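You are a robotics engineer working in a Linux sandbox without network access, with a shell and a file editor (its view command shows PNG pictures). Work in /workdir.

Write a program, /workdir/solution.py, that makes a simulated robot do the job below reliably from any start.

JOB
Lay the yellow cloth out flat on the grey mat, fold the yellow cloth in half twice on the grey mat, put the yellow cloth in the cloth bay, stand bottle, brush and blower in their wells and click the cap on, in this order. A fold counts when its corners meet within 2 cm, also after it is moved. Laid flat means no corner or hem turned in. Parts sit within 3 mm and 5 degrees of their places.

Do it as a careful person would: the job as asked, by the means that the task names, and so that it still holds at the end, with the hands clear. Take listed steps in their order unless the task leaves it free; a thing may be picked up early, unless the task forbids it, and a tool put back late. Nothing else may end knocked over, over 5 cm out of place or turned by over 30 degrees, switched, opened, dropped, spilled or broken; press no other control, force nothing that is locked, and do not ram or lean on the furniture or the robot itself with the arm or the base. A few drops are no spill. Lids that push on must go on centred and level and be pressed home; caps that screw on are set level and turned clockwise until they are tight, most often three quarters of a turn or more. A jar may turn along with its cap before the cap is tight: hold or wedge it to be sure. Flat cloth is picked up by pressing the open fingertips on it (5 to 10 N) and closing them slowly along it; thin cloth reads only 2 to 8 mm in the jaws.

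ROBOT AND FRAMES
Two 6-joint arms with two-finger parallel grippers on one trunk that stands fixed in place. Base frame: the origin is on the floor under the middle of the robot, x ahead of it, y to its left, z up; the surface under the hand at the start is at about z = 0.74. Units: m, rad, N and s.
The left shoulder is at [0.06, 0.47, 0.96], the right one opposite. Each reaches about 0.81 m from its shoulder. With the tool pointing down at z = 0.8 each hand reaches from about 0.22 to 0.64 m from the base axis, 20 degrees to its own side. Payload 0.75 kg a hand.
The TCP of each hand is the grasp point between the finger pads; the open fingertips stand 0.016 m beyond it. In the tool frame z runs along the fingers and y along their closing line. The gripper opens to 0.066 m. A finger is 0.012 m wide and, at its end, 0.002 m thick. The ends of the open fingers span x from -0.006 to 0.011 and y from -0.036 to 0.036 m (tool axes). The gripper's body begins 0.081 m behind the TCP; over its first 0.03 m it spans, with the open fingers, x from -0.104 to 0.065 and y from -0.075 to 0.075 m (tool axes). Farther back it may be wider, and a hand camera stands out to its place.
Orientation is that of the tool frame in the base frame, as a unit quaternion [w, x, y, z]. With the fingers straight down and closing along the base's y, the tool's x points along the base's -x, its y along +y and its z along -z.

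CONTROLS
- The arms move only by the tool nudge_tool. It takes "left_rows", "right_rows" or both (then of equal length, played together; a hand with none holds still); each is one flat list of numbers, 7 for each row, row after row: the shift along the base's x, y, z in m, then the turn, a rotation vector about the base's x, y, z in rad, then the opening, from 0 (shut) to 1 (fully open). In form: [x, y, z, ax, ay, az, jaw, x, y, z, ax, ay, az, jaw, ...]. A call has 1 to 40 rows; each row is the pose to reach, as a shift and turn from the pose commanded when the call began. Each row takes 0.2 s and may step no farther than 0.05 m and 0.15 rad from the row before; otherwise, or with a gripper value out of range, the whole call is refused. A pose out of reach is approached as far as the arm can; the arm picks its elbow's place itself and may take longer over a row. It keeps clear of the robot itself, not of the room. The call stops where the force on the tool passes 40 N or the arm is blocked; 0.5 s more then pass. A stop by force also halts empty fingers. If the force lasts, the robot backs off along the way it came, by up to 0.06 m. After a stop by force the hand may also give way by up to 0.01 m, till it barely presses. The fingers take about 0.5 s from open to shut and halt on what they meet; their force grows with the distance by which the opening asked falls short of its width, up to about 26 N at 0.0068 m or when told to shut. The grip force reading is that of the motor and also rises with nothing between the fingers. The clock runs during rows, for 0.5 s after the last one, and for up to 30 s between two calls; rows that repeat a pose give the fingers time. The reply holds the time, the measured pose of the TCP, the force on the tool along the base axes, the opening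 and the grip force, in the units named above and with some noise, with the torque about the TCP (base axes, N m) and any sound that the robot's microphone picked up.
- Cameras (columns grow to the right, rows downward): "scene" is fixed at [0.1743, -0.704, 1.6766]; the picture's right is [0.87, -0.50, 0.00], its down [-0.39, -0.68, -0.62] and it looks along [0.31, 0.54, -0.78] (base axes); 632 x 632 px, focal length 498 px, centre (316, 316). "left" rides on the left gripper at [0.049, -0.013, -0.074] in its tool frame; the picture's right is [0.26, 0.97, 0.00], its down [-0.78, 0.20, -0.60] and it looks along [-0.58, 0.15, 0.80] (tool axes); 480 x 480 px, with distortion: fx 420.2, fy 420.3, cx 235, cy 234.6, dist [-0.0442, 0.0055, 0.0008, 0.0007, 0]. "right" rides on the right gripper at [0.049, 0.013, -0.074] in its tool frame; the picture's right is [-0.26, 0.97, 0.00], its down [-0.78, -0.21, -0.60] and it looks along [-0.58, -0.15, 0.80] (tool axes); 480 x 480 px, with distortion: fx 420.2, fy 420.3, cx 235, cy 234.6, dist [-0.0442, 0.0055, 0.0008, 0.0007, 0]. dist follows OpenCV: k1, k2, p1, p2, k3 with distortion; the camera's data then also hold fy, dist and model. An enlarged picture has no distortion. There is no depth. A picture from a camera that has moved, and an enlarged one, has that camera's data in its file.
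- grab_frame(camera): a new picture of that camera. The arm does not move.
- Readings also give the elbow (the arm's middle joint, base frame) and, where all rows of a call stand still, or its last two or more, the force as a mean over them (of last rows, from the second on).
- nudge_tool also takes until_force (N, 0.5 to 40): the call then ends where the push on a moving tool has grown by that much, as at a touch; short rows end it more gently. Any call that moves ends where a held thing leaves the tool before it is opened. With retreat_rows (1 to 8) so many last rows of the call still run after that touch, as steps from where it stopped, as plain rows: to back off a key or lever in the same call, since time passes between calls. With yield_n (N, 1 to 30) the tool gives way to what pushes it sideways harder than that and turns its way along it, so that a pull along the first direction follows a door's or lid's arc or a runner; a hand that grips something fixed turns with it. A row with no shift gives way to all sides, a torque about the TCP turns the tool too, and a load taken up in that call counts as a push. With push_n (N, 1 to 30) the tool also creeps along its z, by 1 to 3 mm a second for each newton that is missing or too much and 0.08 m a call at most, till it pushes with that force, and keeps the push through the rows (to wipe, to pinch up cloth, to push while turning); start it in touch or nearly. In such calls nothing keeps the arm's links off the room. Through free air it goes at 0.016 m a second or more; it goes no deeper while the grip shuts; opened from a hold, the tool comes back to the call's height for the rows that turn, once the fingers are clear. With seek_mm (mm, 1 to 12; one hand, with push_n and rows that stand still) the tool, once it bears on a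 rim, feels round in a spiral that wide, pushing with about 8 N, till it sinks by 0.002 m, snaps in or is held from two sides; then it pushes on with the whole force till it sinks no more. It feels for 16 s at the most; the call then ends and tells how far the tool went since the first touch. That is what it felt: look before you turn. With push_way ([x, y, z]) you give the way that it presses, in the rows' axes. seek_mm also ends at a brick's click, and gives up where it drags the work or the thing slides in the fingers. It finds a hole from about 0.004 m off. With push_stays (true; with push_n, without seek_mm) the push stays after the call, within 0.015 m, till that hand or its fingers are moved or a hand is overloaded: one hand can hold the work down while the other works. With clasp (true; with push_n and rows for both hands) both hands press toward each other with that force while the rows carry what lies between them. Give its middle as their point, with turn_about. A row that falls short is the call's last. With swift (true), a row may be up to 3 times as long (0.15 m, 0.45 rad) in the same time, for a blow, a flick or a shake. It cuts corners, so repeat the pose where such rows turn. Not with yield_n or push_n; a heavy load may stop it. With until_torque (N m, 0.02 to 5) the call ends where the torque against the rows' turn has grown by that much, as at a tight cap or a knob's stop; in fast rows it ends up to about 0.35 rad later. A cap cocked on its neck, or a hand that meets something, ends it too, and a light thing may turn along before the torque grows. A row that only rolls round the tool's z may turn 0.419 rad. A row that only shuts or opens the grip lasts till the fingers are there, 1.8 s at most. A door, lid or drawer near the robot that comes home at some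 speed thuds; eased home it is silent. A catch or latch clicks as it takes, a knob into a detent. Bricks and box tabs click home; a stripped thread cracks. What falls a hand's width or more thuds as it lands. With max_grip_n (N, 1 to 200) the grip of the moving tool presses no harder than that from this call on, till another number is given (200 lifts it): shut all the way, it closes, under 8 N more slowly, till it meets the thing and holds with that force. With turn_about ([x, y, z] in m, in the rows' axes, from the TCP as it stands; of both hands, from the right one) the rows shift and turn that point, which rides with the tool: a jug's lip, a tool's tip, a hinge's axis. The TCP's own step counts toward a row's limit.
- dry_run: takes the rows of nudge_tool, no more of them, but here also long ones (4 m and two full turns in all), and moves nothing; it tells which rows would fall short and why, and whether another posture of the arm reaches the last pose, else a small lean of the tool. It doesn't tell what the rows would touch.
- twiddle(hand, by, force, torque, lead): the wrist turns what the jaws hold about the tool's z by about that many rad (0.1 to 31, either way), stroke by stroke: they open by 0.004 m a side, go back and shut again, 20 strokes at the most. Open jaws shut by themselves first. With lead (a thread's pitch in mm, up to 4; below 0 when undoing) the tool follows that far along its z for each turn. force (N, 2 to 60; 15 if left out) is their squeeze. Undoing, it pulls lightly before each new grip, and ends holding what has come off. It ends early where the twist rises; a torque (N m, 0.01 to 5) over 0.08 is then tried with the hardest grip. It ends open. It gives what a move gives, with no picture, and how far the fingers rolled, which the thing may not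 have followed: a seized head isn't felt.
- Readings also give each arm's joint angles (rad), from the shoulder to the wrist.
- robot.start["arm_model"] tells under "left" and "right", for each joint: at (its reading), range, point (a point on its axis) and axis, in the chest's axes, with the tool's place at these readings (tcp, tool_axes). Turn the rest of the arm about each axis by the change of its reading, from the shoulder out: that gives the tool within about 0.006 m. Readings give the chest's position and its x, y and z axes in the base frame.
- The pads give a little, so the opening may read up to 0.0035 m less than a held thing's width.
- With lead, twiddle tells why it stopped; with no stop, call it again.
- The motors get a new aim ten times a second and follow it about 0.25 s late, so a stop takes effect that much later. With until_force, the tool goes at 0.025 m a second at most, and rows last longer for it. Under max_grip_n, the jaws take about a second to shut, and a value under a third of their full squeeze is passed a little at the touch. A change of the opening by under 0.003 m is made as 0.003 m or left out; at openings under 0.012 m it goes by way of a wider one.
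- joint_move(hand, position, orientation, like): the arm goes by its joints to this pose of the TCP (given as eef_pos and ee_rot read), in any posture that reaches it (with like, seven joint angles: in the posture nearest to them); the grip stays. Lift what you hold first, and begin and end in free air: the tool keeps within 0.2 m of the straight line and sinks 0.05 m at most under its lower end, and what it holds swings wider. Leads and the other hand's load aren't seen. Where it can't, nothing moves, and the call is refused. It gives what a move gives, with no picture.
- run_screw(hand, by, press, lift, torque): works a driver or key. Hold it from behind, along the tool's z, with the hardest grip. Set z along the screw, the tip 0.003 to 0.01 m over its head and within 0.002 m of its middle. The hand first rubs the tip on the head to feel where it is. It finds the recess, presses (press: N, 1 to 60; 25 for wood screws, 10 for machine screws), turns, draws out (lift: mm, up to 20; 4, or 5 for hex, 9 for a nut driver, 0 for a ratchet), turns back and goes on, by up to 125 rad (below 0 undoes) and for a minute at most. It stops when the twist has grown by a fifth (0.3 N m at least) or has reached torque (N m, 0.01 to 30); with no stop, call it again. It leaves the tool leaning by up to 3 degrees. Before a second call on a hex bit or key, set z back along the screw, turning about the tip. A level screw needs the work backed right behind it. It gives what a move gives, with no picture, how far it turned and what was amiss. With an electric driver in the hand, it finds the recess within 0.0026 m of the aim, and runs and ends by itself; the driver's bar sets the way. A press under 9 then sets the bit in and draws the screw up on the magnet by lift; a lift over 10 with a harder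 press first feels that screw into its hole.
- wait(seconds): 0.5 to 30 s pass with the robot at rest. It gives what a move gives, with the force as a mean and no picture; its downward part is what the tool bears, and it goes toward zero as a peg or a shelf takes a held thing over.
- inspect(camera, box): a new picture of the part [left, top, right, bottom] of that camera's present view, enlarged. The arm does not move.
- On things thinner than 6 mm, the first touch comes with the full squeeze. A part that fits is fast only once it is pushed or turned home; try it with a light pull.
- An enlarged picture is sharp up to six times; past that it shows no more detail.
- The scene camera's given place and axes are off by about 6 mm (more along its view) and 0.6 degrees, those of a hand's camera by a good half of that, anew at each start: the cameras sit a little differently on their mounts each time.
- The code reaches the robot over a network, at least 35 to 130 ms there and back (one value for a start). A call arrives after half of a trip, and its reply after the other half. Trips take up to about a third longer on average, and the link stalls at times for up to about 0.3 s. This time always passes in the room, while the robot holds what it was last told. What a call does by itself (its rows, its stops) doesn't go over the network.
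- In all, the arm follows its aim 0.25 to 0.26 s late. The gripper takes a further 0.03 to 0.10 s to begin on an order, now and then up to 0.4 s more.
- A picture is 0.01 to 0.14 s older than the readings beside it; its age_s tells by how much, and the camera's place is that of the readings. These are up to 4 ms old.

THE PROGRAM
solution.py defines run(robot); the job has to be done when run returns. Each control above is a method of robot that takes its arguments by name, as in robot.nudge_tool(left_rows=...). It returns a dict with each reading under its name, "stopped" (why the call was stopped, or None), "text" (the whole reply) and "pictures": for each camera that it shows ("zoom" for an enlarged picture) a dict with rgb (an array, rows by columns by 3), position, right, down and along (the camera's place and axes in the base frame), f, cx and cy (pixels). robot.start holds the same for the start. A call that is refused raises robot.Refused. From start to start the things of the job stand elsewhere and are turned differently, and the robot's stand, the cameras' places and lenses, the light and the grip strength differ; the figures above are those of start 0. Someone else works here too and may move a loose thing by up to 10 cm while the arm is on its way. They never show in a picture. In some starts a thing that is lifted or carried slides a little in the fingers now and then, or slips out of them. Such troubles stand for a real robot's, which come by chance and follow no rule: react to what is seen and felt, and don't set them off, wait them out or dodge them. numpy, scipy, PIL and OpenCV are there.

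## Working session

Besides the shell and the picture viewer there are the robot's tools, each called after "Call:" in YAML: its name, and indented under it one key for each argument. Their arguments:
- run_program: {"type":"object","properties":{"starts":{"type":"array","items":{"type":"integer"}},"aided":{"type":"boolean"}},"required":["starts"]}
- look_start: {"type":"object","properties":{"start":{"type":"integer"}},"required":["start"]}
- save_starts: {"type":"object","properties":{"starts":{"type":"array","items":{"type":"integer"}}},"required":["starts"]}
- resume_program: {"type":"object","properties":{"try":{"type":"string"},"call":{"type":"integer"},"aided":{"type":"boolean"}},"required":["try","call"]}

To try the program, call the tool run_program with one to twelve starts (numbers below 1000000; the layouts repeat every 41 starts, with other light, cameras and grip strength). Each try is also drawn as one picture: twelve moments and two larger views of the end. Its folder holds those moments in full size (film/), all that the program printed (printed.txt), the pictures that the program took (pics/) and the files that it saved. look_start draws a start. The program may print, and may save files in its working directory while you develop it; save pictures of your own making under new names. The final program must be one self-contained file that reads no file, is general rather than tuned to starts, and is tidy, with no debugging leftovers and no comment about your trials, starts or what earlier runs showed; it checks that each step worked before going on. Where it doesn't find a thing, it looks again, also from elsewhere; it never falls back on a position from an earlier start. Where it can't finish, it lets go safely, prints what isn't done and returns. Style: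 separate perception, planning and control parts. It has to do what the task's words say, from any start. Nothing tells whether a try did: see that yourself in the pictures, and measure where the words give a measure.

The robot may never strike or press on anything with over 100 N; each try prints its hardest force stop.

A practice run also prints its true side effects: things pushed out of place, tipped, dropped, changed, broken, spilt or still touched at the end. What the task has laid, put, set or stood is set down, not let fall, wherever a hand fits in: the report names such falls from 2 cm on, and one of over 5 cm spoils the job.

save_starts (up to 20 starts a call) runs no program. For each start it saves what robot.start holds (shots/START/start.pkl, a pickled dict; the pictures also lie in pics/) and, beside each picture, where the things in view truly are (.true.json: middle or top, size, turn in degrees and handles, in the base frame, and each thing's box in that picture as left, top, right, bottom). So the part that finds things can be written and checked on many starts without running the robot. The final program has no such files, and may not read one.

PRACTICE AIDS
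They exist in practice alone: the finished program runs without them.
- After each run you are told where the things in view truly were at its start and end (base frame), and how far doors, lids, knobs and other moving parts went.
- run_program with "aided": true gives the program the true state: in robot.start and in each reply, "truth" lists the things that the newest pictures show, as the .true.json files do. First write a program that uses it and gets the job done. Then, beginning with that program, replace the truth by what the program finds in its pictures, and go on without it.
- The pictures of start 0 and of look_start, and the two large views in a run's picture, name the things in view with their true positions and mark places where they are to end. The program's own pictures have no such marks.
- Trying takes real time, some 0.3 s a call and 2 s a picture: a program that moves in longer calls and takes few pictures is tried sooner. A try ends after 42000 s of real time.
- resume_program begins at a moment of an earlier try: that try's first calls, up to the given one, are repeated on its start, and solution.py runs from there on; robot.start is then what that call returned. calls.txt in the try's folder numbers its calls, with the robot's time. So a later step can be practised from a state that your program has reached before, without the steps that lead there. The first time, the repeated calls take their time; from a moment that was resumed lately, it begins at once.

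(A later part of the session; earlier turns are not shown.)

```bash
cd /workdir; cat src/l_plan_cloth.py
```

```text
# ======================================================================================================
# Planning: holding and laying the cloth
# ======================================================================================================
LEANS = np.array([LEVEL] + [size * heading(k * np.pi / 6) for size in np.arange(0.08, 1.15, 0.08) for k in range(12)])


class Hold:
    """Where the fingertips are, the bearing that the hand faces, and the level vector that its fingers lean to."""

    def __init__(self, tip, facing, lean=LEVEL):
        self.tip, self.facing, self.lean = np.asarray(tip, float), facing, lean
        turn = rot_exp(np.cross(lean, UP)) @ tool_turn(facing)
        self.pose = Pose(self.tip - turn @ TIP, turn)

    @staticmethod
    def of(hand, pose):
        level = at_height(pose.r[:, 2], 0)
        lean = unit(level) * np.arctan2(norm(level), -pose.r[2, 2])
        home = bearing(pose.p - SHOULDER[hand])
        facing = bearing(-rot_exp(np.cross(UP, lean)) @ pose.r[:, 0])
        return Hold(pose(TIP), home + wrap(facing - home), lean)

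    def at(self, tip, lean=None):
        return Hold(tip, self.facing, self.lean if lean is None else lean)

    def towards(self, other, t):
        return Hold(*(a + t * (b - a) for a, b in zip((self.tip, self.facing, self.lean), (other.tip, other.facing, other.lean))))


def plan_pinch(room, hand, point, facing, slop=0.0, turn=0.0, joints=None, both_ways=True):
    """A hold with both fingertips level at the point, and its cost; None if there is none.

    The hand faces `facing` or its opposite within `slop`, and must be able to turn by `turn` afterwards."""
    home, options = bearing(point - SHOULDER[hand]), []
    for flip in (0, np.pi) if both_ways else (0,):
        for off in 0.15 * np.arange(-int(slop / 0.15), int(slop / 0.15) + 1):
            roll = wrap(facing + flip + off - home)
            twist = 0.12 * (abs(roll) + abs(roll + turn)) + 2 * max(0, abs(roll) - 2.2, abs(roll + turn) - 2.2)
            options += [(2 * abs(off) + abs(tilt) + twist, home + roll, tilt) for tilt in np.arange(-0.6, 0.85, 0.1)]
    for cost, facing, tilt in sorted(options):
        hold = Hold(point, facing, tilt * heading(facing))
        if all(room.admits(hand, pose, 0.045, 0.008, joints) is not None for pose in (hold.pose, hover_over(hold))):
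            return hold, cost
    return None


def hover_over(hold):
    return hold.pose.shifted(-0.05 * hold.pose.r[:, 2])


def plan_tip_pinch(room, hand, tip, turn=0.0, joints=None):
    """Pinch a tip from its two sides: a ridge that runs out to a corner does not curl it."""
    return plan_pinch(room, hand, tip.point - tip.depth * tip.out, bearing(tip.out), 0.95, turn, joints)


def plan_fold_pinches(room, points, turn, flips=(0, np.pi)):
    """Holds at two points that close across the line between them, leaned apart as far as the arms need."""
    inward = {hand: SIDE[hand] * unit(points["left"] - points["right"]) for hand in HANDS}
    options = {hand: [] for hand in HANDS}
    for hand, point in points.items():
        home = bearing(point - SHOULDER[hand])
        for roll in (wrap(bearing(inward[hand]) + flip - home) for flip in flips):
            twist = 0.12 * (abs(roll) + abs(roll + turn)) + 2 * max(0, abs(roll) - 2.4, abs(roll + turn) - 2.2)
            for lean in np.arange(-0.2, 0.95, 0.1):
                hold = Hold(point, home + roll, lean * inward[hand])
                ends = [room.admits(hand, pose, 0.04, 0.008) for pose in (hold.pose, hover_over(hold))]
                if all(q is not None for q in ends):
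                    options[hand].append((twist + (2 if hand == "left" else 1) * (abs(lean) + lean ** 2), hold, ends[0]))
    for left, right in sorted(product(*options.values()), key=lambda pair: pair[0][0] + pair[1][0]):
        if room.arms_apart({"left": left[2], "right": right[2]}) >= ARM_GAP + 0.015:
            return {"left": left[1], "right": right[1]}
    raise Failed("the cloth is out of reach")


def clear_hold(room, hand, hold, last=LEVEL, joints=None):
    """The hold, leaned no more than reach and clearance need; with the added lean and the joint readings."""
    for extra in LEANS[np.argsort(norm(LEANS) + 0.5 * norm(LEANS - last))]:
        leaned = hold.at(hold.tip, hold.lean + extra)
        q = room.admits(hand, leaned.pose, 0.022, 0.008, joints)
        if q is not None:
            return leaned, extra, q
    raise Failed(f"the {hand} hand cannot hold the cloth there")


def blend(first, last, t):
    """Holds on the way between two stages; two hands swing round their middle."""
    holds = {hand: first[hand].towards(hold, t) for hand, hold in last.items()}
    if len(holds) == 1:
        return holds
    a, b, now = (at_height(stage["left"].tip - stage["right"].tip, 0) for stage in (first, last, holds))
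    line = heading(bearing(a) + t * wrap(bearing(b) - bearing(a))) * ((1 - t) * norm(a) + t * norm(b))
    return {hand: hold.at(hold.tip - SIDE[hand] * (line - now) / 2) for hand, hold in holds.items()}


def plan_carry(room, joints, stages):
    """Poses that take the hands from their joint readings through stages of holds."""
    last = {hand: Hold.of(hand, room.calibration.arm[hand].tool(joints[hand])) for hand in stages[0]}
    poses, extras = {hand: [] for hand in last}, {hand: LEVEL for hand in last}
    for stage in stages:
        steps = 1 + int(max(max(norm(hold.tip - last[hand].tip) / 0.04, abs(hold.facing - last[hand].facing) / 0.25)
                            for hand, hold in stage.items()))
        for t in np.arange(1, steps + 1) / steps:
            holds = blend(last, stage, t)
            middle = np.mean([hold.tip for hold in holds.values()], 0)
            for apart in np.arange(0, 0.9, 0.12):
                found = {hand: clear_hold(room, hand, hold.at(hold.tip, hold.lean + apart * unit(at_height(middle - hold.tip, 0))),
                                          extras[hand], joints if len(holds) == 1 else None) for hand, hold in holds.items()}
                if len(holds) == 1 or room.arms_apart({hand: found[hand][2] for hand in HANDS}) >= ARM_GAP:
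                    break
            for hand, (hold, extras[hand], _) in found.items():
                poses[hand].append(hold.pose)
        last = stage
    return poses


def lay_stages(ends, way, length, travel, trail, fullness=1.6):
    """Stages that lay cloth, hanging `length` below the fingertips, along `way` and keep it taut meanwhile.

    Towards the end the fingers lean back at the cloth by `trail`."""
    angles = np.linspace(0, np.pi / 2, 9)
    curve = [(0.0, 1 + 0.03 / length)] + [(0.06 + 0.94 * np.sin(a) ** (2 / fullness), abs(np.cos(a)) ** (2 / fullness)) for a in angles]
    return [{hand: end.at(end.tip - travel * (1 - along) * way + high * length * UP, end.lean - trail * max(0, 1 - high) * way)
             for hand, end in ends.items()} for along, high in curve]


def can_hold(room, holds):
    try:
        return all(clear_hold(room, hand, hold) for hand, hold in holds.items())
    except Failed:
        return False


def edge_turn(tips):
    """The turn that brings the edge between the hands' tips across the robot."""
    return wrap(np.pi / 2 - bearing(tips["left"].point - tips["right"].point))


def freshness(tip, worn, turned=False):
    """Corners that were just held are pleated, or folded if the cloth was turned over, and better left to hang."""
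    return 1.0 if all(norm(tip.point - point) > 0.06 for point in worn) else 0.3 if turned else 0.75 if tip.square else 0.45


def edge_candidates(outline, worn, turned):
    """Pairs of tips, each with how likely they end one edge of the cloth and are good to hold."""
    pairs = []
    for a, b in permutations(outline.tips, 2):
        edge, span = outline.between(a, b), norm(b.point - a.point)
        if (0.23 if outline.area < 0.45 * CLOTH_SIDE ** 2 else 0.17) < span < 0.345 and len(edge) * outline.CELL < 1.5 * span:
            bulge = np.abs((edge - a.point) @ np.cross(unit(b.point - a.point), UP)).max()
            ends = np.prod([tip.score * (1 + 0.3 * tip.square) * freshness(tip, worn, turned) for tip in (a, b)])
            pairs.append((ends * np.clip((span - 0.05) / 0.24, 0, 1) * np.exp(-(bulge / 0.055) ** 2), a, b))
    return [pair for pair in pairs if pair[0] > 0.07]


def first_corner(room, outline, worn):
    """The hand and the tip to draw a heap out by. Of an untouched heap, the tip that sticks out most at its near side."""
    options = []
    for tip, hand in product(outline.tips, HANDS):
        plan = plan_tip_pinch(room, hand, tip)
        if plan and worn:
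            options.append((tip.score * freshness(tip, worn) * np.exp(-0.3 * plan[1]) * (1.3 if hand == "right" else 1), hand, tip))
        elif plan:
            sticks_out = (tip.point - outline.centre) @ heading(2.8)
            options.append((np.sqrt(tip.score) * np.exp(sticks_out / 0.04) * (1.3 if hand == "left" else 1), hand, tip))
    if not options:
        raise Failed("no corner of the cloth is in reach")
    return max(options, key=lambda option: option[0])[1:]


def second_corner(room, outline, held, joints, hung):
    """The tip for the left hand, while the right holds cloth that trails from it; or None.

    The end of the near hem is preferred. Once the cloth has hung, its farthest point is a corner for certain."""
    held, options = at_height(held, TABLE), []
    farthest = outline.tip_near(outline.points[norm(outline.points - held).argmax()])
    for tip in outline.tips + [farthest] if hung else [outline.tip_towards(heading(2.65))]:
        apart = norm(tip.point - held)
        plan = apart > 0.13 and plan_tip_pinch(room, "left", tip, 0.0, joints)
        if plan:
            worth = np.sqrt(tip.score) * np.exp(-(max(0, apart - 0.27) / 0.06) ** 2) * np.interp((tip.point - held)[0], [0.04, 0.12], [1, 0.35])
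            options.append(((max(worth, 0.55) if tip is farthest or not hung else worth) * np.exp(-0.3 * plan[1]), tip))
    return max((option for option in options if option[0] > 0.03), key=lambda option: option[0], default=(0, None))[1]


def apex_candidates(outline, ends):
    """With two opposite corners lying at `ends`: each of them with the point that lies farthest off their line."""
    offsets = (outline.points - ends[0]) @ np.cross(unit(ends[1] - ends[0]), UP)
    ends = [outline.tip_near(end) for end in ends]
    apexes = [outline.tip_near(outline.points[k]) for k in (offsets.argmin(), offsets.argmax()) if abs(offsets[k]) > 0.06]
    return [(abs(offsets[apex.index]) * (0.5 + apex.score) * (0.5 + end.score), apex, end)
            for apex in apexes for end in ends if 0.15 < norm(apex.point - end.point) < 0.345]


def leads_ahead(left, right, centre):
    """Whether the edge between two points is the cloth's far one, once it is turned across the robot."""
    return np.cross(left - right, centre - right)[2] > 0


def choose_pair(room, candidates, centre):
    """The best of the pairs of tips that the hands can take, by hand; or None. A near edge gives the longer lays."""
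    best = (0.0, None)
    for quality, a, b in sorted(candidates, key=lambda pair: -pair[0]):
        for tips in ({"left": a, "right": b}, {"left": b, "right": a}):
            turn = edge_turn(tips)
            worth = quality * (0.62 if leads_ahead(tips["left"].point, tips["right"].point, centre) else 1)
            if abs(turn) < 2.0 and worth > best[0]:
                plans = [plan_tip_pinch(room, hand, tip, turn) for hand, tip in tips.items()]
                if None not in plans and room.arms_apart({hand: room.calibration.arm[hand].joints(plan[0].pose)
                                                          for hand, plan in zip(tips, plans)}) > ARM_GAP:
                    value = worth * np.exp(-0.12 * (abs(turn) + plans[0][1] + plans[1][1]))
                    best = max(best, (value, tips), key=lambda option: option[0])
    return best[1]


def side_candidates(outline, square, worn, turned):
    """The ends of each side of a cloth that lies about square, with how good they are to hold."""
    tips = [outline.tip_near(outline.points[norm(outline.points - corner).argmin()]) for corner in square.corners]
    worth = [np.exp(-norm(tip.point - corner) / 0.035) * freshness(tip, worn, turned) for tip, corner in zip(tips, square.corners)]
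    return [(worth[k - 1] * worth[k], tips[k - 1], tips[k]) for k in range(4)]


def plan_stroke(room, hand, start, end, leaning=LEVEL):
    """Holds for the shut fingertips at both ends of a stroke, leaned about as asked; or None."""
    home = bearing(start - SHOULDER[hand])
    facing = home + wrap(bearing(end - start) + np.pi / 2 - home, np.pi)
    for lean in leaning + LEANS[norm(LEANS + leaning) < 0.9]:
        first, last = Hold(start, facing, lean), Hold(end, facing, lean)
        if all(room.admits(hand, pose, 0.0, 0.005) is not None for hold in (last, first) for pose in (hold.pose, hover_over(hold))):
            return first, last
    return None


def plan_pin(room, hand, points, leaning):
    """A hold for the shut fingertips to keep the cloth down with, at the first of the points in reach; or None."""
    strokes = (plan_stroke(room, hand, point, point + 1e-4 * LEFTWARD, leaning) for point in points)
    return next((stroke[0] for stroke in strokes if stroke), None)


def stroke_start(outline, square, corner):
    """Where a fingertip has a firm hold on the cloth beside a corner."""
    return outline.points[norm(outline.points - square.corners[corner]).argmin()] - 0.028 * square.outward(16 * corner)


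def plan_drag(room, outline, square, middle):
    """Strokes beside the two leading corners that draw the cloth ahead or back, until it lies squared up at `middle`."""
    mat, way, strokes = room.calibration.mat, np.sign((middle - square.pose.p)[0]), {}
    for hand, corner in zip(HANDS, (2, 1) if way > 0 else (3, 0)):
        start = stroke_start(outline, square, corner)
        end = middle + mat.r @ ([way * CLOTH_SIDE / 2, -SIDE[hand] * (CLOTH_SIDE / 2 + 0.001), 0] + square.pose.r.T @ (start - square.corners[corner]))
        options = (plan_stroke(room, hand, start - inset * AHEAD, end - inset * AHEAD) for inset in way * np.arange(0, 0.06, 0.006))
        strokes[hand] = next((stroke for stroke in options if stroke), None)
    if None in strokes.values():
        raise Failed("the cloth's corners are out of reach")
    return strokes


def plan_unskew(room, outline, square, skew):
    """Strokes that draw two opposite corners apart, so far as to take this much skew out of the cloth."""
    length, strokes = CLOTH_SIDE * abs(skew) / np.sqrt(8), {}
    for hand, corner in zip(HANDS, (3, 1) if skew > 0 else (2, 0)):
        start, out = stroke_start(outline, square, corner), square.outward(16 * corner)
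        options = (plan_stroke(room, hand, start - inset * AHEAD, start + length * out - inset * AHEAD) for inset in np.arange(0, 0.08, 0.008))
        strokes[hand] = next((stroke for stroke in options if stroke), None)
    if None in strokes.values():
        raise Failed("the cloth's corners are out of reach")
    return strokes


class Clamp:
    """A hand that comes from the side, for a grip on the cloth's two faces.

    The fingers lean by `lean` to the bearing `azimuth`; with `roll` at a quarter turn, one is over the other."""

    def __init__(self, tip, azimuth, lean, roll):
        self.tip, self.azimuth, self.lean, self.roll = tip, azimuth, lean, roll
        self.pose = Hold(tip, azimuth + roll, lean * heading(azimuth)).pose

    @staticmethod
    def of(hand, pose):
        hold = Hold.of(hand, pose)
        return Clamp(hold.tip, bearing(hold.lean), norm(hold.lean), wrap(hold.facing - bearing(hold.lean)))


class Scoop:
    """The way of a clamp's lower fingertip in under an edge, near the end of a strip that runs along `way`."""

    def __init__(self, edge, inward, way, opening, depth, lean=0.8, slant=0.15):
        self.edge, self.inward, self.way, self.opening, self.depth = edge, inward, way, opening, depth
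        self.lean, self.slant, self.along = lean, slant, np.cos(slant) * inward - np.sin(slant) * way

    def pose(self, depth, height):
        """With the lower fingertip so far inside the edge, and so high over the table."""
        upper = np.cos(self.lean) * self.along + np.sin(self.lean) * UP
        tip = at_height(self.edge + depth * self.inward, TABLE + height) + (self.opening / 2 + 0.002) * upper
        return Clamp(tip, bearing(self.along), self.lean, np.sign(np.cross(self.inward, self.way)[2]) * np.pi / 2).pose

    @property
    def hover(self):
        return self.pose(-0.025, 0.035)


def plan_scoop(room, hand, *place):
    """The scoop with the first lean and slant that the arm can make."""
    for slant, lean in product((0.15, 0.0, 0.3, -0.15, -0.3), (0.8, 0.7)):
        scoop = Scoop(*place, lean, slant)
        if all(room.admits(hand, pose, scoop.opening, 0.0) is not None
               for pose in (scoop.pose(-0.016, 0.003), scoop.pose(scoop.depth, 0.003), scoop.hover)):
            return scoop
    raise Failed("the cloth's edge is out of reach")


def plan_lean_over(room, hand, tip, scoop):
    """The pose of a clamp like that of a scoop, with its fingertips at a point; leaned as far as the arm can."""
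    for lean, slant in product((0.8, 0.7, 0.6), (0.0, 0.15, -0.15, 0.3, -0.3)):
        pose = Clamp(tip, bearing(np.cos(slant) * scoop.inward - np.sin(slant) * scoop.way), lean,
                     np.sign(np.cross(scoop.inward, scoop.way)[2]) * np.pi / 2).pose
        if room.admits(hand, pose, 0.004, 0.0) is not None:
            return pose
    raise Failed("the cloth's edge is out of reach")


def flip_poses(first, last, count=16):
    """Poses on a high arc from one clamp to another, rolling over on the way."""
    poses = []
    for t in np.arange(1, count + 1) / count:
        cosine, sine = np.cos(np.pi * t), abs(np.sin(np.pi * t))
        along, high = 0.5 - 0.5 * np.sign(cosine) * abs(cosine) ** 1.54, sine ** 1.54
        rolled = 0.5 + 0.5 * np.sign(2 * t - 1) * abs(2 * t - 1) ** 1.3
        poses.append(Clamp(first.tip + along * (last.tip - first.tip) + (0.5 * high * norm(last.tip - first.tip) + 0.006 * sine) * UP,
                           first.azimuth + along * wrap(last.azimuth - first.azimuth),
                           first.lean + t * (last.lean - first.lean) + 0.3 * high, first.roll + rolled * (last.roll - first.roll)).pose)
    return poses


def plan_flip(room, hand, q, tip, scoop):
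    """Poses that take a clamp from the joint readings q to `tip` and turn it over, as fully as the arm can; or None."""
    arm = room.calibration.arm[hand]
    first = Clamp.of(hand, arm.tool(q))
    options = product(np.arange(-0.1, 0.75, 0.1), (0.75, 0.85, 0.95, 1.05), np.arange(0, 0.75, 0.1))
    for slant, lean, short in sorted(options, key=lambda how: abs(how[0] - scoop.slant) + 0.5 * abs(how[1] - 0.85) + 0.8 * how[2]):
        last = Clamp(tip, bearing(np.cos(slant) * scoop.inward + np.sin(slant) * scoop.way), lean,
                     first.roll + np.sign(first.roll) * (np.pi - short))
        end = arm.joints(last.pose)
        if end is None or abs(end[5]) > 2.85 or arm.joints(last.pose.shifted(0.015 * unit(at_height(tip - SHOULDER[hand], 0)))) is None:
            continue
        if room.clearance(hand, end, 0.02) > 0.003:
            poses = flip_poses(first, last)
            path = straight_path(arm, q, poses)
            if path is not None and min(room.clearance(hand, step, 0.003) for step in path[::2]) > 0:
                return poses
    return None


def plan_flips(room, joints, scoops, goal):
    """Poses that turn both clamps over, the left one to a goal; and how far the strip must first be drawn back for that."""
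    arms, way, across = room.calibration.arm, scoops["right"].way, scoops["right"].inward
    tools = {hand: arms[hand].tool(joints[hand]) for hand in HANDS}
    line = tools["right"](TIP) - tools["left"](TIP)
    tips = {"left": at_height(goal, TABLE + 0.014),
            "right": at_height(goal + (line @ across + 0.002) * across - (line @ way) * way, TABLE + 0.022)}
    for back in np.arange(0, 0.04, 0.012):
        starts = {hand: arms[hand].joints(tools[hand].shifted(-back * way), joints[hand]) for hand in HANDS}
        flips = {hand: q is not None and plan_flip(room, hand, q, tips[hand] - back * way, scoops[hand]) for hand, q in starts.items()}
        if all(flips.values()):
            return back, flips
    raise Failed("the strip's far end is out of reach")


def plan_edge_pinch(room, hand, edge, inward, opening):
    """A hold with one fingertip on the table before a thick edge, and the other on top of the cloth."""
    home = bearing(edge - SHOULDER[hand])
    facing = home + wrap(bearing(inward) + np.pi / 2 - home, np.pi)
    for tilt in sorted(np.arange(-0.5, 0.7, 0.1), key=abs):
        hold = Hold(edge + (opening / 2 - 0.008) * inward + 0.003 * UP, facing, (0.02 + 0.006 / opening) * inward + tilt * heading(facing))
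        if all(room.admits(hand, pose, opening, 0.005) is not None for pose in (hold.pose.shifted(0.03 * inward), hover_over(hold), hold.pose)):
            return hold
    raise Failed("the cloth's edge is out of reach")


def room_ahead(room, ys, gap):
    """How far ahead cloth may come at these places across the robot, with a gap to the leaflet."""
    normal, foot = room.leaflet.r[:, 0], room.leaflet.p
    return min(foot[0] - (gap + (y - foot[1]) * normal[1]) / normal[0] for y in ys)


def cloth_place(room, way):
    """The farthest (way 1) or nearest (-1) place for the flat cloth's middle: on the mat, and where both hands reach."""
    mat = room.calibration.mat
    y = mat.p[1] + np.clip(0.3 * (-0.055 - mat.p[1]), -0.022, 0.022)
    reached = SHOULDER["left"][0] + np.sqrt(0.69 ** 2 - (SHOULDER["left"][1] - y - CLOTH_SIDE / 2 + 0.02) ** 2) + 0.03
    far = min(mat.p[0] + 0.03, max(mat.p[0] - 0.022, reached - CLOTH_SIDE / 2),
              room_ahead(room, y + CLOTH_SIDE / 2 * np.array([1, -1]), 0.018) - CLOTH_SIDE / 2)
    return np.array([max(far, mat.p[0] - 0.029) if way > 0 else mat.p[0] - 0.034, y, TABLE])


def lay_places(room, way):
    """Where the middle between the hands may end a lay along `way`, with the length of their way there; the best first."""
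    mat = room.calibration.mat
    if way[0] < 0:
        y, x = cloth_place(room, -1)[1], max(mat.p[0] - 0.185, 0.258)
        return [(np.array([x, y, 0]), min(0.34, room_ahead(room, (y - 0.15, y + 0.15), 0.01) - x))]
    y = np.clip(-0.04, mat.p[1] - 0.03, mat.p[1] + 0.045)
    return [(np.array([x, y, 0]), x - 0.262) for x in min(0.605, room_ahead(room, (y - 0.15, y + 0.15), 0.04)) - np.arange(0, 0.08, 0.015)]


def draw_goal(room, square, way, length):
    """Where to draw the cloth to; for a draw of this length back towards the robot it may leave the mat."""
    goal = cloth_place(room, way)
    if way < 0:
        goal[0] = max(min(goal[0], square.pose.p[0] - length), goal[0] - 0.028, 0.392)
    return goal


def strip_place(room):
    """Where the middle of the first fold is to lie, for the strip to be on the mat and both its ends in reach."""
    mat = room.calibration.mat
    y = min(-0.125, mat.p[1] + 0.048)
    x = min(0.44, room_ahead(room, (y, y + CLOTH_SIDE / 2), 0.035) - CLOTH_SIDE / 2)
    return np.array([max(x, mat.p[0] - 0.04, 0.405), y, TABLE])


def stow_stages(room, hold):
    """Stages that draw the folded cloth, closed corner first, over the case's wall and turn it square in the bay.

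    Its closed edges meet the wall at a slant and ride up on it, and its open edges trail."""
    case = room.case
    start, passed = case.inv()(hold.tip), (max(room.leaflet.p[1] - LEAFLET_HALF, case.p[1] + BAY_HALF), hold.tip[1] + 0.1)
    far = np.clip(room_ahead(room, passed, 0.125) - case.p[0], 0.02, 0.055)
    way = [(0.45 * start[0] + 0.55 * far, 0.7 * start[1] + 0.042, -0.015, 1.3, 0.8), (far, 0.37 * start[1] + 0.088, -0.005, 1.7, 0.8),
           (far, 0.14, 0.012, 1.6, 0.75), (0.5 * far + 0.025, 0.06, 0.012, 1.5, 0.7), (0.012, 0.001, 0.008, 1.0, 0.6), (-0.051, -0.052, -0.012, 0.8, 0.4)]
    yaw, roll = bearing(case.r[:, 0]), hold.facing - bearing(hold.lean)
    return [{"right": Hold(case([x, y, CASE_TOP + z]), yaw + azimuth + roll, lean * heading(yaw + azimuth))} for x, y, z, azimuth, lean in way]
```

```bash
cd /workdir; sed -n 222,272p src/n_cloth.py; cat src/d_cloth.py
```

```text
        end = Hold(goal, np.clip(hold.facing + wrap(-np.pi / 2 - hold.facing - self.held[hand]), home - 1.9, home + 1.9), lean)
        if hang:
            self.lay({hand: end}, -LEFTWARD, 0.29, 0.36, 0.0, speed=0.16)
        else:
            ways = [hold.towards(end, t) for t in (0.25, 0.7)]
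            self.carry([{hand: way.at(at_height(way.tip, TABLE + lift))} for way in ways] + [{hand: end}])

    def stretch(self, middle, way):
        """Draw the two held corners apart until the cloth between them is taut. Gives their distance."""
        self.carry([self.corner_holds(middle, way, max(0.2, min(self.span(), 0.27)), 0.1)])
        for _ in range(10):
            before = self.span()
            self.rig.grip({"left": 0.0}, 10, push_n=3, push_way=[0, 1, 0])
            if not all(self.grips(hand) for hand in HANDS):
                raise Failed("the cloth slipped out")
            if self.span() < before + 0.006 or self.span() > 0.35:
                break
        return self.span()

    def spread_once(self, outline, square):
        """Take two corners, let the cloth hang from them, and lay it down again, with each face up in turn.

        What is turned under comes on top when the cloth is turned over, and there it unrolls as it trails."""
        if square is not None:
            candidates = side_candidates(outline, square, self.worn, self.turned)
        elif self.opposite:
            candidates = apex_candidates(outline, self.worn)
        elif not self.worn or Sheet(outline).excess(CLOTH_SIDE, STRIP_WIDTH) < 0.03:
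            candidates = []  # an untouched heap, or doubled cloth that would stay so between two hands
        else:
            candidates = edge_candidates(outline, self.worn, self.turned)
        tips, self.opposite = choose_pair(self.room, candidates, outline.centre), False
        if tips is None:
            self.turned = False
            outline = self.take_from_heap(outline)
        else:
            self.pinch_tips(tips, edge_turn(tips))
        out = AHEAD if leads_ahead(self.rig.tip("left"), self.rig.tip("right"), outline.centre) else -AHEAD
        middle = cloth_place(self.room, -1)
        span = 0.305 - sum(0.014 if tip.square else 0.022 for tip in (tips or {}).values())
        if square is None or tips is None or self.span() < span - 0.02:
            span = self.stretch(np.array([middle[0], -0.02, 0]), out) - 0.008
            if span > 0.33:
                self.carry([self.corner_holds(np.array([middle[0], -0.02, 0]) + 0.04 * out, out, span, 0.012)])
                self.worn, self.opposite = [self.rig.tip(hand) - 0.015 * SIDE[hand] * LEFTWARD for hand in HANDS], True
                self.turned = False
                self.release(0.6)
                return
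        self.turned = not self.turned
        way = -out if self.turned else out
        for end, travel in lay_places(self.room, way):
# ======================================================================================================
# Perception: the leaflet and the cloth
# ======================================================================================================
def ground_grid(corner, shape, cell, z):
    return at_height(np.asarray(corner) + cell * np.stack(np.indices(shape), -1), z)


def top_view(view, ground, arms):
    """The colours that a picture has at these points, and where it shows them unhidden by the robot."""
    pixels = view.project(ground)
    clear = view.shows(ground, 2) & (sample(robot_mask(view, arms).astype(np.float32), pixels) < 0.01)
    return sample(view.colours(), pixels), clear


def is_yellow(colours):
    red, blue = colours[..., 0], colours[..., 1]
    return (blue < -0.36) & (red > -0.08) & (red < 0.45)


def far_corner(view, guess, way, outward):
    """The strip's far corner near a guess, as a hand sees it past the cloth that it holds; or None."""
    along, out = np.meshgrid(np.arange(-0.03, 0.03, 0.001), np.arange(-0.02, 0.04, 0.001))
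    ground = at_height(guess + along[..., None] * way + out[..., None] * outward, TABLE + 0.005)
    cloth = ndimage.binary_opening(is_yellow(sample(view.colours(), view.project(ground))) & view.shows(ground, 2))
    if cloth.sum() < 30:
        return None
    side = np.percentile(np.where(cloth, out, -1).max(0)[cloth.any(0)], 70)
    cloth &= out > side - 0.02
    return guess + side * outward + np.median(np.where(cloth, along, -1).max(1)[cloth.any(1)]) * way


def find_leaflet(views, calibration):
    """The frame at the middle of the leaflet's foot, with x into the leaflet; None if it is not seen."""
    cell, corner, shape = 0.005, np.array([-0.05, -0.6]), (120, 240)
    ground = calibration.mat(ground_grid(corner, shape, cell, TABLE))
    white, seen = np.zeros(shape, np.float32), np.zeros(shape, np.float32)
    for view in views:
        colours, clear = top_view(view, ground, calibration.arm)
        table = table_colour(colours[clear])
        if table is not None:
            red, blue, light = (colours - table).transpose(2, 0, 1)
            white += clear & (red > 0.1) & (blue < -0.1) & (blue > -0.6) & (light > 0.05)
            seen += clear
    white /= np.maximum(seen, 1)
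    local = ground_grid(-cell * np.array([20, 52]), (41, 105), cell, 0.0)
    best = (0.25, None)
    for yaw in np.radians(np.arange(-24, 25, 1.0)):
        x, y = (local @ rot_z(yaw))[..., :2].transpose(2, 0, 1)
        pattern = np.where((x > -0.02) & (x < 0.015) & (np.abs(y) < LEAFLET_HALF + 0.03), -1.0, 0.0)
        pattern[(x > 0) & (x < 0.015) & (np.abs(y) < LEAFLET_HALF)] = 1
        scores = cv2.matchTemplate(white, pattern.astype(np.float32), cv2.TM_CCORR) / (pattern > 0).sum()
        if scores.max() > best[0]:
            index = np.array(np.unravel_index(scores.argmax(), scores.shape))
            best = (scores.max(), calibration.mat @ Pose(at_height(corner + cell * (index + [20, 52]), 0.0), rot_z(yaw)))
    return best[1]


class Tip:
    """A point where the cloth's outline turns sharply; `angles` are taken over 12, 30 and 70 mm of the outline."""

    def __init__(self, index, point, out, angles):
        self.index, self.point, self.out, self.angles = index, point, out, angles
        near, middle, far = np.degrees(angles)
        self.square = near < 125 and abs(middle - 90) < 22 and far > 65
        sharp = np.clip((150 - near) / 45, 0.1, 1)
        self.score = sharp * np.clip((135 - middle) / 35, 0.05, 1) * np.clip((150 - far) / 50, 0.2, 1)
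        self.depth = np.interp(middle, [50, 80], [0.014, 0.018])  # how far in it is pinched, and with what opening
        self.opening = np.clip(2 * self.depth * np.tan(min(angles[1], 2.0) / 2) + 0.016, 0.028, 0.046)


class Outline:
    """The cloth's outline on a level plane: what is yellow in every picture that shows it."""
    CELL, CORNER, SHAPE = 0.002, np.array([0.17, -0.75]), (360, 720)

    def __init__(self, views, calibration, z=TABLE + 0.002, detail=None):
        """With `detail`, only the surroundings of that point are traced, on a finer grid."""
        if detail is not None:
            self.CELL, self.CORNER, self.SHAPE = 0.0005, detail[:2] - 0.04, (160, 160)
        ground = ground_grid(self.CORNER, self.SHAPE, self.CELL, z)
        on_table = calibration.mat.inv()(ground)[..., 0] > -MAT_HALF - 0.022
        seen, cloth, vivid = np.zeros(self.SHAPE, bool), on_table, np.zeros(self.SHAPE, bool)
        for view in views:
            colours, clear = top_view(view, ground, calibration.arm)
            yellow = is_yellow(colours)
            seen, cloth, vivid = seen | clear, cloth & (yellow | ~clear), vivid | (clear & yellow & (colours[..., 1] < -0.7))
        labels, count = ndimage.label(ndimage.binary_closing(cloth & seen))
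        sizes = ndimage.sum(vivid, labels, np.arange(1, count + 1))
        self.found = count > 0 and sizes.max() > 25
        if not self.found:
            return
        self.mask = ndimage.binary_fill_holes(labels == sizes.argmax() + 1)
        self.area = self.mask.sum() * self.CELL ** 2
        self.centre = ground[self.mask].mean(0)
        contours = cv2.findContours(self.mask.astype(np.uint8), cv2.RETR_EXTERNAL, cv2.CHAIN_APPROX_NONE)[0]
        cells = max(contours, key=len)[:, 0, ::-1]
        rim = ndimage.gaussian_filter1d(cells.astype(float), 0.8, axis=0, mode="wrap")
        lengths = np.r_[0, np.cumsum(norm(np.diff(np.vstack([rim, rim[:1]]), axis=0)))]
        rim = resample(np.vstack([rim, rim[:1]]), np.interp(np.arange(0, lengths[-1], 1.0), lengths, np.arange(len(lengths))))
        self.known = ~ndimage.binary_dilation(~seen, iterations=3)[tuple(np.round(rim).astype(int).T)]
        self.points = at_height(self.CORNER + self.CELL * rim, TABLE)
        self.angles = [self.inner_angles(reach) for reach in (0.012, 0.03, 0.07)]
        self.tips = self.find_tips()

    def inner_angles(self, reach):
        steps = int(round(reach / self.CELL))
        back, on = (unit(np.roll(self.points, s, 0) - self.points) for s in (steps, -steps))
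        return np.arctan2(np.cross(on, back)[:, 2], (on * back).sum(1)) % (2 * np.pi), back, on

    def tip_at(self, index):
        _, back, on = self.angles[1]
        return Tip(index, self.points[index], -unit(back[index] + on[index]), [angles[0][index] for angles in self.angles])

    def find_tips(self):
        near, middle, _ = (angles[0] for angles in self.angles)
        turn = near + 0.5 * middle
        clear = ndimage.minimum_filter1d(self.known, 7, mode="wrap")
        peaks = (turn == ndimage.minimum_filter1d(turn, 17, mode="wrap")) & (near < 2.55) & (middle < 2.6) & clear
        return [self.tip_at(index) for index in np.flatnonzero(peaks)]

    def tip_near(self, point):
        """The best tip near a point, or else the nearest place on the outline."""
        near = [tip for tip in self.tips if norm(tip.point - at_height(point, TABLE)) < 0.04]
        return max(near, key=lambda tip: tip.score) if near else self.tip_at(norm(self.points - point).argmin())

    def tip_towards(self, way):
        return self.tip_near(self.points[(self.points @ way).argmax()])

    def gaps(self):
        """The middle of each stretch of the outline that no picture showed, the longest first."""
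        labels, count = ndimage.label(~self.known)
        stretches = sorted((self.points[labels == k + 1] for k in range(count)), key=len, reverse=True)
        return [stretch.mean(0) for stretch in stretches if len(stretch) > 4]

    def offset(self, point, outward, reach=0.02):
        """How far outside of a point the outline runs, over `reach` to each side of it; None if it is not seen there."""
        offsets = (self.points[self.known] - point if self.found else np.zeros((0, 3))) @ np.column_stack([outward, np.cross(UP, outward)])
        near = (np.abs(offsets) < [0.028, reach]).all(1)
        return np.median(offsets[near, 0]) if near.sum() > 0.5 * reach / self.CELL else None

    def corner(self, guess, a, b):
        """Where the edges that face the directions a and b meet, near a guess; None if they are not seen there."""
        offsets = [self.offset(guess - 0.03 * other, outward) for outward, other in ((a, b), (b, a))]
        return None if None in offsets else guess + offsets[0] * a + offsets[1] * b

    def bluntness(self, corner):
        """The sharpest angle near a corner; None if it is not all seen. A turned-in corner leaves two blunt ones."""
        near = norm(self.points - corner) < 0.024 if self.found else np.zeros(0, bool)
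        return self.inner_angles(0.005)[0][near].min() if near.sum() > 20 and self.known[near].all() else None

    def between(self, a, b):
        """The outline from tip a to tip b, counter-clockwise."""
        return np.roll(self.points, -a.index, 0)[:(b.index - a.index) % len(self.points) + 1]


class Sheet:
    """Four straight edges fitted to an outline. Corners: near right, far right, far left, near left."""

    def __init__(self, outline):
        points = outline.points[outline.known]
        box = at_height(cv2.boxPoints(cv2.minAreaRect(points[:, :2].astype(np.float32))), TABLE)
        corners = box[np.argsort([bearing(corner - box.mean(0)) for corner in box])]
        for _ in range(3):
            starts, ways = corners, unit(np.roll(corners, -1, 0) - corners)
            offsets = np.einsum("nkj,kj->nk", points[:, None] - starts, np.cross(ways, UP))
            owner, lines = np.abs(offsets).argmin(1), []
            for k in range(4):
                side = points[owner == k] if (owner == k).sum() > 5 else np.roll(corners, -k, 0)[:2]
                vx, vy, x, y = cv2.fitLine((side[:, :2] * 1000).astype(np.float32), cv2.DIST_HUBER, 1.5, 0.01, 0.001)[:, 0]
                lines.append(np.cross([x / 1000, y / 1000, 1], [vx, vy, 0]))
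            meetings = np.cross(np.roll(lines, 1, 0), lines)
            if np.abs(meetings[:, 2]).min() > 0.5:
                corners = at_height(meetings[:, :2] / meetings[:, 2:], TABLE)
        self.corners, self.centre = corners, corners.mean(0)
        self.sides = norm(np.roll(corners, -1, 0) - corners)  # right, far, left, near
        self.across = unit(corners[2] + corners[3] - corners[0] - corners[1])
        self.ahead = np.cross(self.across, UP)
        self.ragged = np.abs(offsets).min(1).max()  # the outline's largest departure from the edges
        self.blunt = np.array([norm(points - corner).min() for corner in corners])  # what each corner lacks

    def excess(self, deep, wide):
        """How far the outline is from that of evenly folded cloth of this size."""
        return max(np.abs(self.sides - [deep, wide, deep, wide]).max(), 1.4 * self.ragged)


class Square:
    """What the whole cloth would cover, laid along as much of the outline as it can be; it may be a little skew.

    Corners: near right, far right, far left, near left. The rim has 16 places from each corner on."""

    def __init__(self, outline, trusted=np.zeros(3)):
        """The edge that faces the direction `trusted` is preferred."""
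        points, middles = outline.points[outline.known] - outline.centre, np.arange(-0.08, 0.08, 0.001)

        def two_edges(angle):
            along = points @ heading(angle) - middles[:, None]
            beyond = np.abs(along) - CLOTH_SIDE / 2 + 0.002
            scores = (np.exp(-(beyond / 0.005) ** 2) * (1 + 0.3 * np.sign(along) * (heading(angle) @ trusted))
                      - np.clip(beyond / 0.008 - 1, 0, 1)).sum(1)
            return scores.max(), angle, middles[scores.argmax()]
        yaw = max(np.radians(np.arange(-45, 45, 1.5)), key=lambda angle: two_edges(angle)[0] + two_edges(angle + np.pi / 2)[0])
        scores, angles, offsets = np.transpose([max(two_edges(yaw + quarter + more) for more in np.radians(np.arange(-5, 5.1, 0.25)))
                                                for quarter in (0, np.pi / 2)])
        self.support = scores.sum() * outline.CELL / (4 * CLOTH_SIDE)  # the share of its rim that the outline follows
        signs = np.array([[-1, -1], [1, -1], [1, 1], [-1, 1]])
        self.corners = outline.centre + at_height((offsets + CLOTH_SIDE / 2 * signs) @ np.linalg.inv([heading(a)[:2] for a in angles]).T, 0)
        self.corners[:, 2] = TABLE
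        self.pose = Pose(self.corners.mean(0), rot_z(angles.mean() - np.pi / 4))
        self.skew = angles[1] - angles[0] - np.pi / 2  # above zero, the near right and far left corners are too far apart
        self.rim = np.linspace(self.corners, np.roll(self.corners, -1, 0), 16, endpoint=False).transpose(1, 0, 2).reshape(-1, 3)
        self.lack = norm(self.rim[:, None] - outline.points).min(1)  # how far each place on the rim is from the cloth

    def faults(self, allowed):
        """The corners, and the worst place of each edge between them, where cloth is lacking."""
        edges = [first + 3 + self.lack[first + 3:first + 14].argmax() for first in (0, 16, 32, 48)]
        return ([place for place in (0, 16, 32, 48) if self.lack[place] > allowed + 0.001]
                + [place for place in edges if self.lack[place] > allowed and 3 < place % 16 < 13])

    def outward(self, place):
        corner = 16 * (place // 16)
        return unit((self.rim[place] if place == corner else self.rim[corner + 8]) - self.pose.p)
```

```bash
cd /workdir; cat src/q_job.py; cat dev/jobs.py; cat dev/runner.py
```

```text
# ======================================================================================================
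# The job
# ======================================================================================================
class Job:
    """The steps in their order. Each begins with a look at what the one before has left."""
    CLOTH_TIME = 1500  # s; after that the cloth is given up
    REFOLD_TIME = 1000  # s; after that a doubtful fold is let stand

    def __init__(self, robot):
        self.rig = Rig(robot)
        self.cloth = self.parts = None
        self.stage = 0  # of the cloth: 0 not folded, 1 folded once, 2 folded twice, 3 brought to the bay
        self.doubts = []
        self.undone = ["lay the cloth flat, fold it twice and put it in the bay"] + [
            f"stand the {name} in its well" for name in WELLS] + ["click the cap on"]

    def check_fold(self, outline, deep, what):
        """Fails unless the cloth has the outline of an even fold; late in the job, a fair one will do."""
        excess = Sheet(outline).excess(deep, STRIP_WIDTH)
        if excess > (0.018 if self.rig.clock < self.REFOLD_TIME else 0.06):
            self.stage = 0
            raise Failed(f"{what} is uneven")
        self.doubts += [f"{what} may be uneven"] * bool(excess > 0.018)

    def advance_cloth(self):
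        """The cloth's next step. Gives whether it is seen folded in the bay."""
        cloth, room = self.cloth, self.rig.room
        if self.stage == 0:
            self.doubts = []
            cloth.fold_first(cloth.spread(self.CLOTH_TIME))
        elif self.stage == 1:
            outline = cloth.outline(distance=0.38)
            self.check_fold(outline, CLOTH_SIDE - 0.003, "the first fold")
            cloth.fold_second(outline)
        elif self.stage == 2:
            self.parts.find_case()
            outline = cloth.outline(distance=0.3)
            self.check_fold(outline, STRIP_WIDTH + 0.002, "the second fold")
            cloth.stow(outline)
        else:
            self.parts.find_case()
            outline = cloth.outline(["right"], 0.3, BAY_FLOOR + 0.004)
            reach = np.abs(room.case.inv()(outline.points[outline.known])[:, :2]).max()
            if reach < BAY_HALF + 0.006 and Sheet(outline).excess(STRIP_WIDTH + 0.002, STRIP_WIDTH) < 0.03:
                return True
            self.stage = 0
            cloth.take_back(outline)
            raise Failed("it did not lie well in the bay")
        self.stage += 1
        return False

    def pack_cloth(self):
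        """A step that fails is tried again; cloth that is not as that step needs it is spread anew."""
        failures = 0
        while True:
            try:
                if self.advance_cloth():
                    break
                failures = 0
            except Failed as trouble:
                print("the cloth:", trouble)
                self.cloth.put_down()
                failures += 1
                if self.rig.clock > self.CLOTH_TIME or failures > 8:
                    raise
                self.stage = self.stage if failures < 4 else 0
        self.rig.room.bay_filled = True

    def do(self):
        self.parts = PartWork(self.rig, survey(self.rig))
        self.cloth = ClothWork(self.rig)
        self.parts.clear_the_way()
        self.pack_cloth()
        self.undone.pop(0)
        for name in PROFILES:
            self.parts.seat(name)
            self.undone.pop(0)

    def stand_clear(self):
        """Set down what is still held, and take the hands away."""
        for step in ([self.cloth.put_down, lambda: self.rig.rest(*HANDS)] if self.cloth else []):
            try:
                step()
            except (Failed, self.rig.robot.Refused) as trouble:
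                print("standing clear:", trouble)


def run(robot):
    job = Job(robot)
    try:
        job.do()
    except (Failed, robot.Refused) as trouble:
        print("Stopped:", trouble)
    job.stand_clear()
    print("; ".join(["Not done: " + ", ".join(job.undone) if job.undone else "Done"] + job.doubts))
class TimeUp(BaseException): pass
def setup():
    global w
    robot.rig=rig; watch_parts(d)
    w=d.work=ClothWork(rig); watch_cloth(d)
    w.lax=True; w.v={}
    def after(q,r,a): d.p('   true corners',[tuple(r3(np.array(corner_truth(q,p)))) for p in (0,16,32,48)])
    d.wrap(Square,'faults',after)
    def ears(w,r,q):
        d.events.append(dict(kind='ears',n=d.n,rim=q.rim,lack=q.lack,C=d.cloth()[0],angles=w.angles))
        d.p('   ears',r,[' '.join('%s%s'%(c[0],'-' if a is None else round(np.degrees(a))) for p,c,a in w.angles if p==k) for k in (0,16,32,48)])
    d.wrap(ClothWork,'turned_in',ears)
    def spread0(w,*a): d.stage='spread'; d.t_spread=d.clock
    d.wrap(ClothWork,'spread',lambda w,o,*a:d.P('FLAT after %d'%(d.clock-d.t_spread),d.cloth()[1],*true_shape(d.cloth()[0]),d.n),spread0)
    def f1(w,o): d.stage='f1'; d.C0=d.cloth()[0]
    def f1b(w,r,o): K=d.cloth()[0]; o=np.argsort(K[:,0]); d.far,d.near=[p[np.argsort(d.C0[p,0])] for p in (o[2:],o[:2])]
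    d.wrap(ClothWork,'fold_first',f1b,f1)
    def f2(w,o): d.stage='f2'; d.sh=sh=Sheet(o); d.K0=d.cloth()[0]; d.R=np.array([sh.ahead,sh.across,UP]).T
    d.wrap(ClothWork,'fold_second',None,f2)
    def show(what):
        K=d.cloth()[0]; m=K[d.far].mean(0)*[1,1,0]+[0,0,TABLE]; d.p(what,'far',r3((K[d.far]-m)@d.R),'near',r3((K[d.near]-m)@d.R),'near-tip',r3((K[d.near]-rig.tip('left'))@d.R),[rig.opening[h] for h in HANDS])
    plain=lib.far_corner
    def far(view,guess,*a):
        c=plain(view,guess,*a); K=d.cloth()[0]; d.p('meet: miss',None if c is None else r3(((c-guess)@d.R)[:2]),'true',r3(((K[d.far].mean(0)-guess)@d.R)[:2]),'near-far',r3((K[d.near].mean(0)-K[d.far].mean(0))@d.R),'z',r3(rig.tip('left')[2]-TABLE)); return c
    lib.far_corner=far
    def down(w,*a): rig.look('left'); show('down')
    d.wrap(ClothWork,'let_out',lambda w,r,*a:(rig.look('left'),show('out')),down)
    def clamped(w,r,strip):
        rig.look('left'); K=d.cloth()[0]; d.p('clamped: depth',r3(r.depth),'moved',r3((K-d.K0)[d.near]@d.R),'near-tip',r3((K[d.near]-rig.tip('left'))@d.R),rig.opening['left'])
    d.wrap(ClothWork,'clamp_corner',clamped)
    def check(job,o,deep,what):
        sh=Sheet(o); K=d.cloth()[0]; R=np.array([sh.ahead,sh.across,UP]).T; info=('sheet',r3(sh.sides),r3(sh.ragged),'excess',r3(sh.excess(deep,STRIP_WIDTH)),d.n)
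        d.events.append(dict(kind='fold',stage=job.stage,n=d.n,points=o.points,known=o.known,C=K,far=d.far,near=d.near))
        if job.stage==1: d.P('F1 far/near',*[r3((K[p[1]]-K[p[0]])@R) for p in (d.far,d.near)],*info)
        else:
            d.P('F2 max',max(misses(K)),'near-far',r3((K[d.near].mean(0)-K[d.far].mean(0))@R),*info); d.zoom(o.centre,.13)
            for v in w.views: rig.magnify(v,sh.corners[2])
    d.wrap(Job,'check_fold',None,check)
    strict=Job.check_fold
    def lax(job,o,deep,what):
        try: strict(job,o,deep,what)
        except Failed as e:
            d.P('REJECTED',what)
            if not w.lax or Sheet(o).excess(deep,STRIP_WIDTH)>.05: raise
            job.stage=1 if 'first' in what else 2
    Job.check_fold=lax
    def st(w,o): d.stage='st'; d.K0=d.cloth()[0]
    d.wrap(ClothWork,'stow',None,st)
    d.wrap(ClothWork,'clamp_square',lambda w,r,sq:(rig.look('right'),d.p('clamped square',rig.opening['right'],'moved',r3((d.cloth()[0]-d.K0)[np.r_[d.far,d.near]]))))
    whole=ClothWork.carry
    def layers(what):
        d.zoom(at_height(rig.tip('right')+.09*LEFTWARD,.76),.17)
        inv=rig.room.case.inv(); K=inv(d.cloth()[0])[np.r_[d.far,d.near]]; K=K[[0,1,3,2]] if False else K; T=inv(rig.tip('right')); r=unit(at_height(K[0]-T,0)); R=np.array([r,np.cross(UP,r),UP]).T
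        d.p('LAYERS',what,'tip',r3(T-TABLE*UP),'diag %.2f'%bearing(r),r3(norm((K[0]-T)[:2])),'z',r3(K[0,2]-TABLE),r3((K[1:]-K[0])@R),max(misses(K)))
    d.layers=layers
    def pieces(w,stages,speed=.14):
        if d.stage!='st' or speed!=.08: return whole(w,stages,speed)
        layers('start')
        for k,s in enumerate(stages):
            if k>1: whole(w,[blend(w.holds(),s,.5)],speed); layers(k-.5)
            whole(w,[s],speed); layers(k)
    ClothWork.carry=pieces
    d.wrap(ClothWork,'stow',lambda w,r,o:layers('released'),lambda w,o:layers('before'))
    def bay(w,o,hands=HANDS,distance=.46,z=0):
        if z>BAY_FLOOR:
            K=d.cloth()[0]; P=rig.room.case.inv()(o.points[o.known])[:,:2]; d.P('BAY max',max(misses(K)),r3(rig.room.case.inv()(K).mean(0)),'outline',r3(P.min(0)),r3(P.max(0)),'excess',r3(Sheet(o).excess(.155,.153)),d.n)
    d.wrap(ClothWork,'outline',bay)
    d.wrap(ClothWork,'put_down',None,lambda w:d.p('FAILED',d.stage,sys.exc_info()[1],sys.exc_info()[2] and [x.name for x in traceback.extract_tb(sys.exc_info()[2])[1:] if 'devrun' not in x.filename][-4:]))
    def seat(pw,n): d.stage='parts'
    d.wrap(PartWork,'seat',None,seat)
def corner_truth(q,place):
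    C=d.cloth()[0]; c=C[norm(C-q.rim[place]).argmin()]; return c[2]-TABLE,norm((c-q.rim[place])[:2])
def begin(limit):
    global pw,job
    def watch(rig,*a,**k):
        if d.clock>limit: raise TimeUp
    d.wrap(Rig,'send',None,watch)
    dev_start(d,rig,False); setup(); job=Job(robot); job.rig=rig
    job.parts=pw=PartWork(rig,d.views); job.cloth=w
def full():
    try:
        try:
            os.environ.get('MOCK') or pw.clear_the_way(); d.p('cleared')
            job.pack_cloth()
            rig.sight({'right':rig.room.case([.13,0,.78])},.3); d.zoom(rig.room.case([0,0,.75]),.14)
            for n in PROFILES: pw.seat(n)
            d.P('DONE',job.doubts)
        except Failed as e: d.P('STOPPED',e)
        job.stand_clear()
    except TimeUp: d.P('TIME UP',d.stage)
def resume(run):
    """from the twice folded cloth of an earlier try"""
    global o,sq,case,R
    dev_resume(d,rig,run); setup(); D=load_dev(run); e=[e for e in D['events'] if e['kind']=='fold' and e['stage']==2][0]
    d.far,d.near=e['far'],e['near']; o=Outline.__new__(Outline); o.points,o.known,o.centre=e['points'],e['known'],e['points'].mean(0); sq=Sheet(o)
    rig.room.pushed_case=case=rig.room.case; d.stage='stow'; d.K0=d.cloth()[0]
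def stack(what,zoom=None,cams=()):
    if zoom is not None: d.zoom(zoom,.17)
    for c in cams: rig.look(c)
    K=rig.room.case.inv()(d.cloth()[0])[np.r_[d.far,d.near]]-[0,0,TABLE]; d.P(what,max(misses(K)),r3(K),'tip',r3(rig.room.case.inv()(rig.tip('right'))-[0,0,TABLE]),rig.opening['right'],d.cloth()[1])
def result():
    o=w.outline(['right'],.3,BAY_FLOOR+.004); stack('END',case([0,0,TABLE]))
def watch_seek(off=0.):
    plain=lib.seat_of; d.off=np.zeros(3)
    def shifted(room,name): s=plain(room,name); o=d.off; d.off=np.zeros(3); return Part(name,s.pose.shifted(o))
    lib.seat_of=shifted
    def sink0(w,n,p): d.off=off*heading(rng.uniform(0,6.3))*rng.uniform(.7,1.3); d.p('SINK',n,r3(d.off)); d.sunk=n
    d.wrap(PartWork,'sink',None,sink0)
    def rel(): return (np.round(((rig.tool('right')@pw.held).p-plain(rig.room,d.sunk).pose.p)*1e4)/10).tolist()
    def g0(rig,*a,**k):
        if 'seek_mm' in k: d.t0s=d.clock; d.at=rel()
    def g1(rig,r,*a,**k):
        if 'seek_mm' in k: d.P('SEEK',d.sunk,d.at,'->',rel(),'%.0fs'%(d.clock-d.t0s)); d.p([l for l in rig.reply['text'].split('\n') if not l.startswith(('left_','right_','clock','chest'))])
    d.wrap(Rig,'grip',g1,g0)
def parts_only():
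    try:
        try:
            for n in PROFILES: pw.seat(n)
            d.P('DONE')
        except Failed as e: d.P('STOPPED',e)
        job.stand_clear()
    except TimeUp: d.P('TIME UP',d.stage)
import sys; sys.path.insert(0,'/workdir/dev')
from devrun import *
def run(robot):
    seed=seed_of(); name=None
    for f in sorted(glob.glob(f'/workdir/queue/{seed}_*.py')):
        try: os.rename(f,f+'.taken'); name=f; break
        except OSError: pass
    code=open(name+'.taken').read() if name else open('/workdir/queue/all.py').read()
    open('job.py','w').write(code); print(name,time.strftime('%X'))
    d=Log(robot); rig=Rig(robot); G=dict(globals(),d=d,rig=rig,robot=robot,seed=seed,rng=np.random.default_rng(seed))
    try: exec(compile(open('/workdir/dev/jobs.py').read(),'jobs.py','exec'),G); exec(compile(code,'job.py','exec'),G)
    except Exception as e:
        d.P('ERR',[(f.filename.split("/")[-1],f.lineno) for f in traceback.extract_tb(sys.exc_info()[2])[1:] if 'devrun' not in f.filename],repr(e))
    finally: d.save()
```

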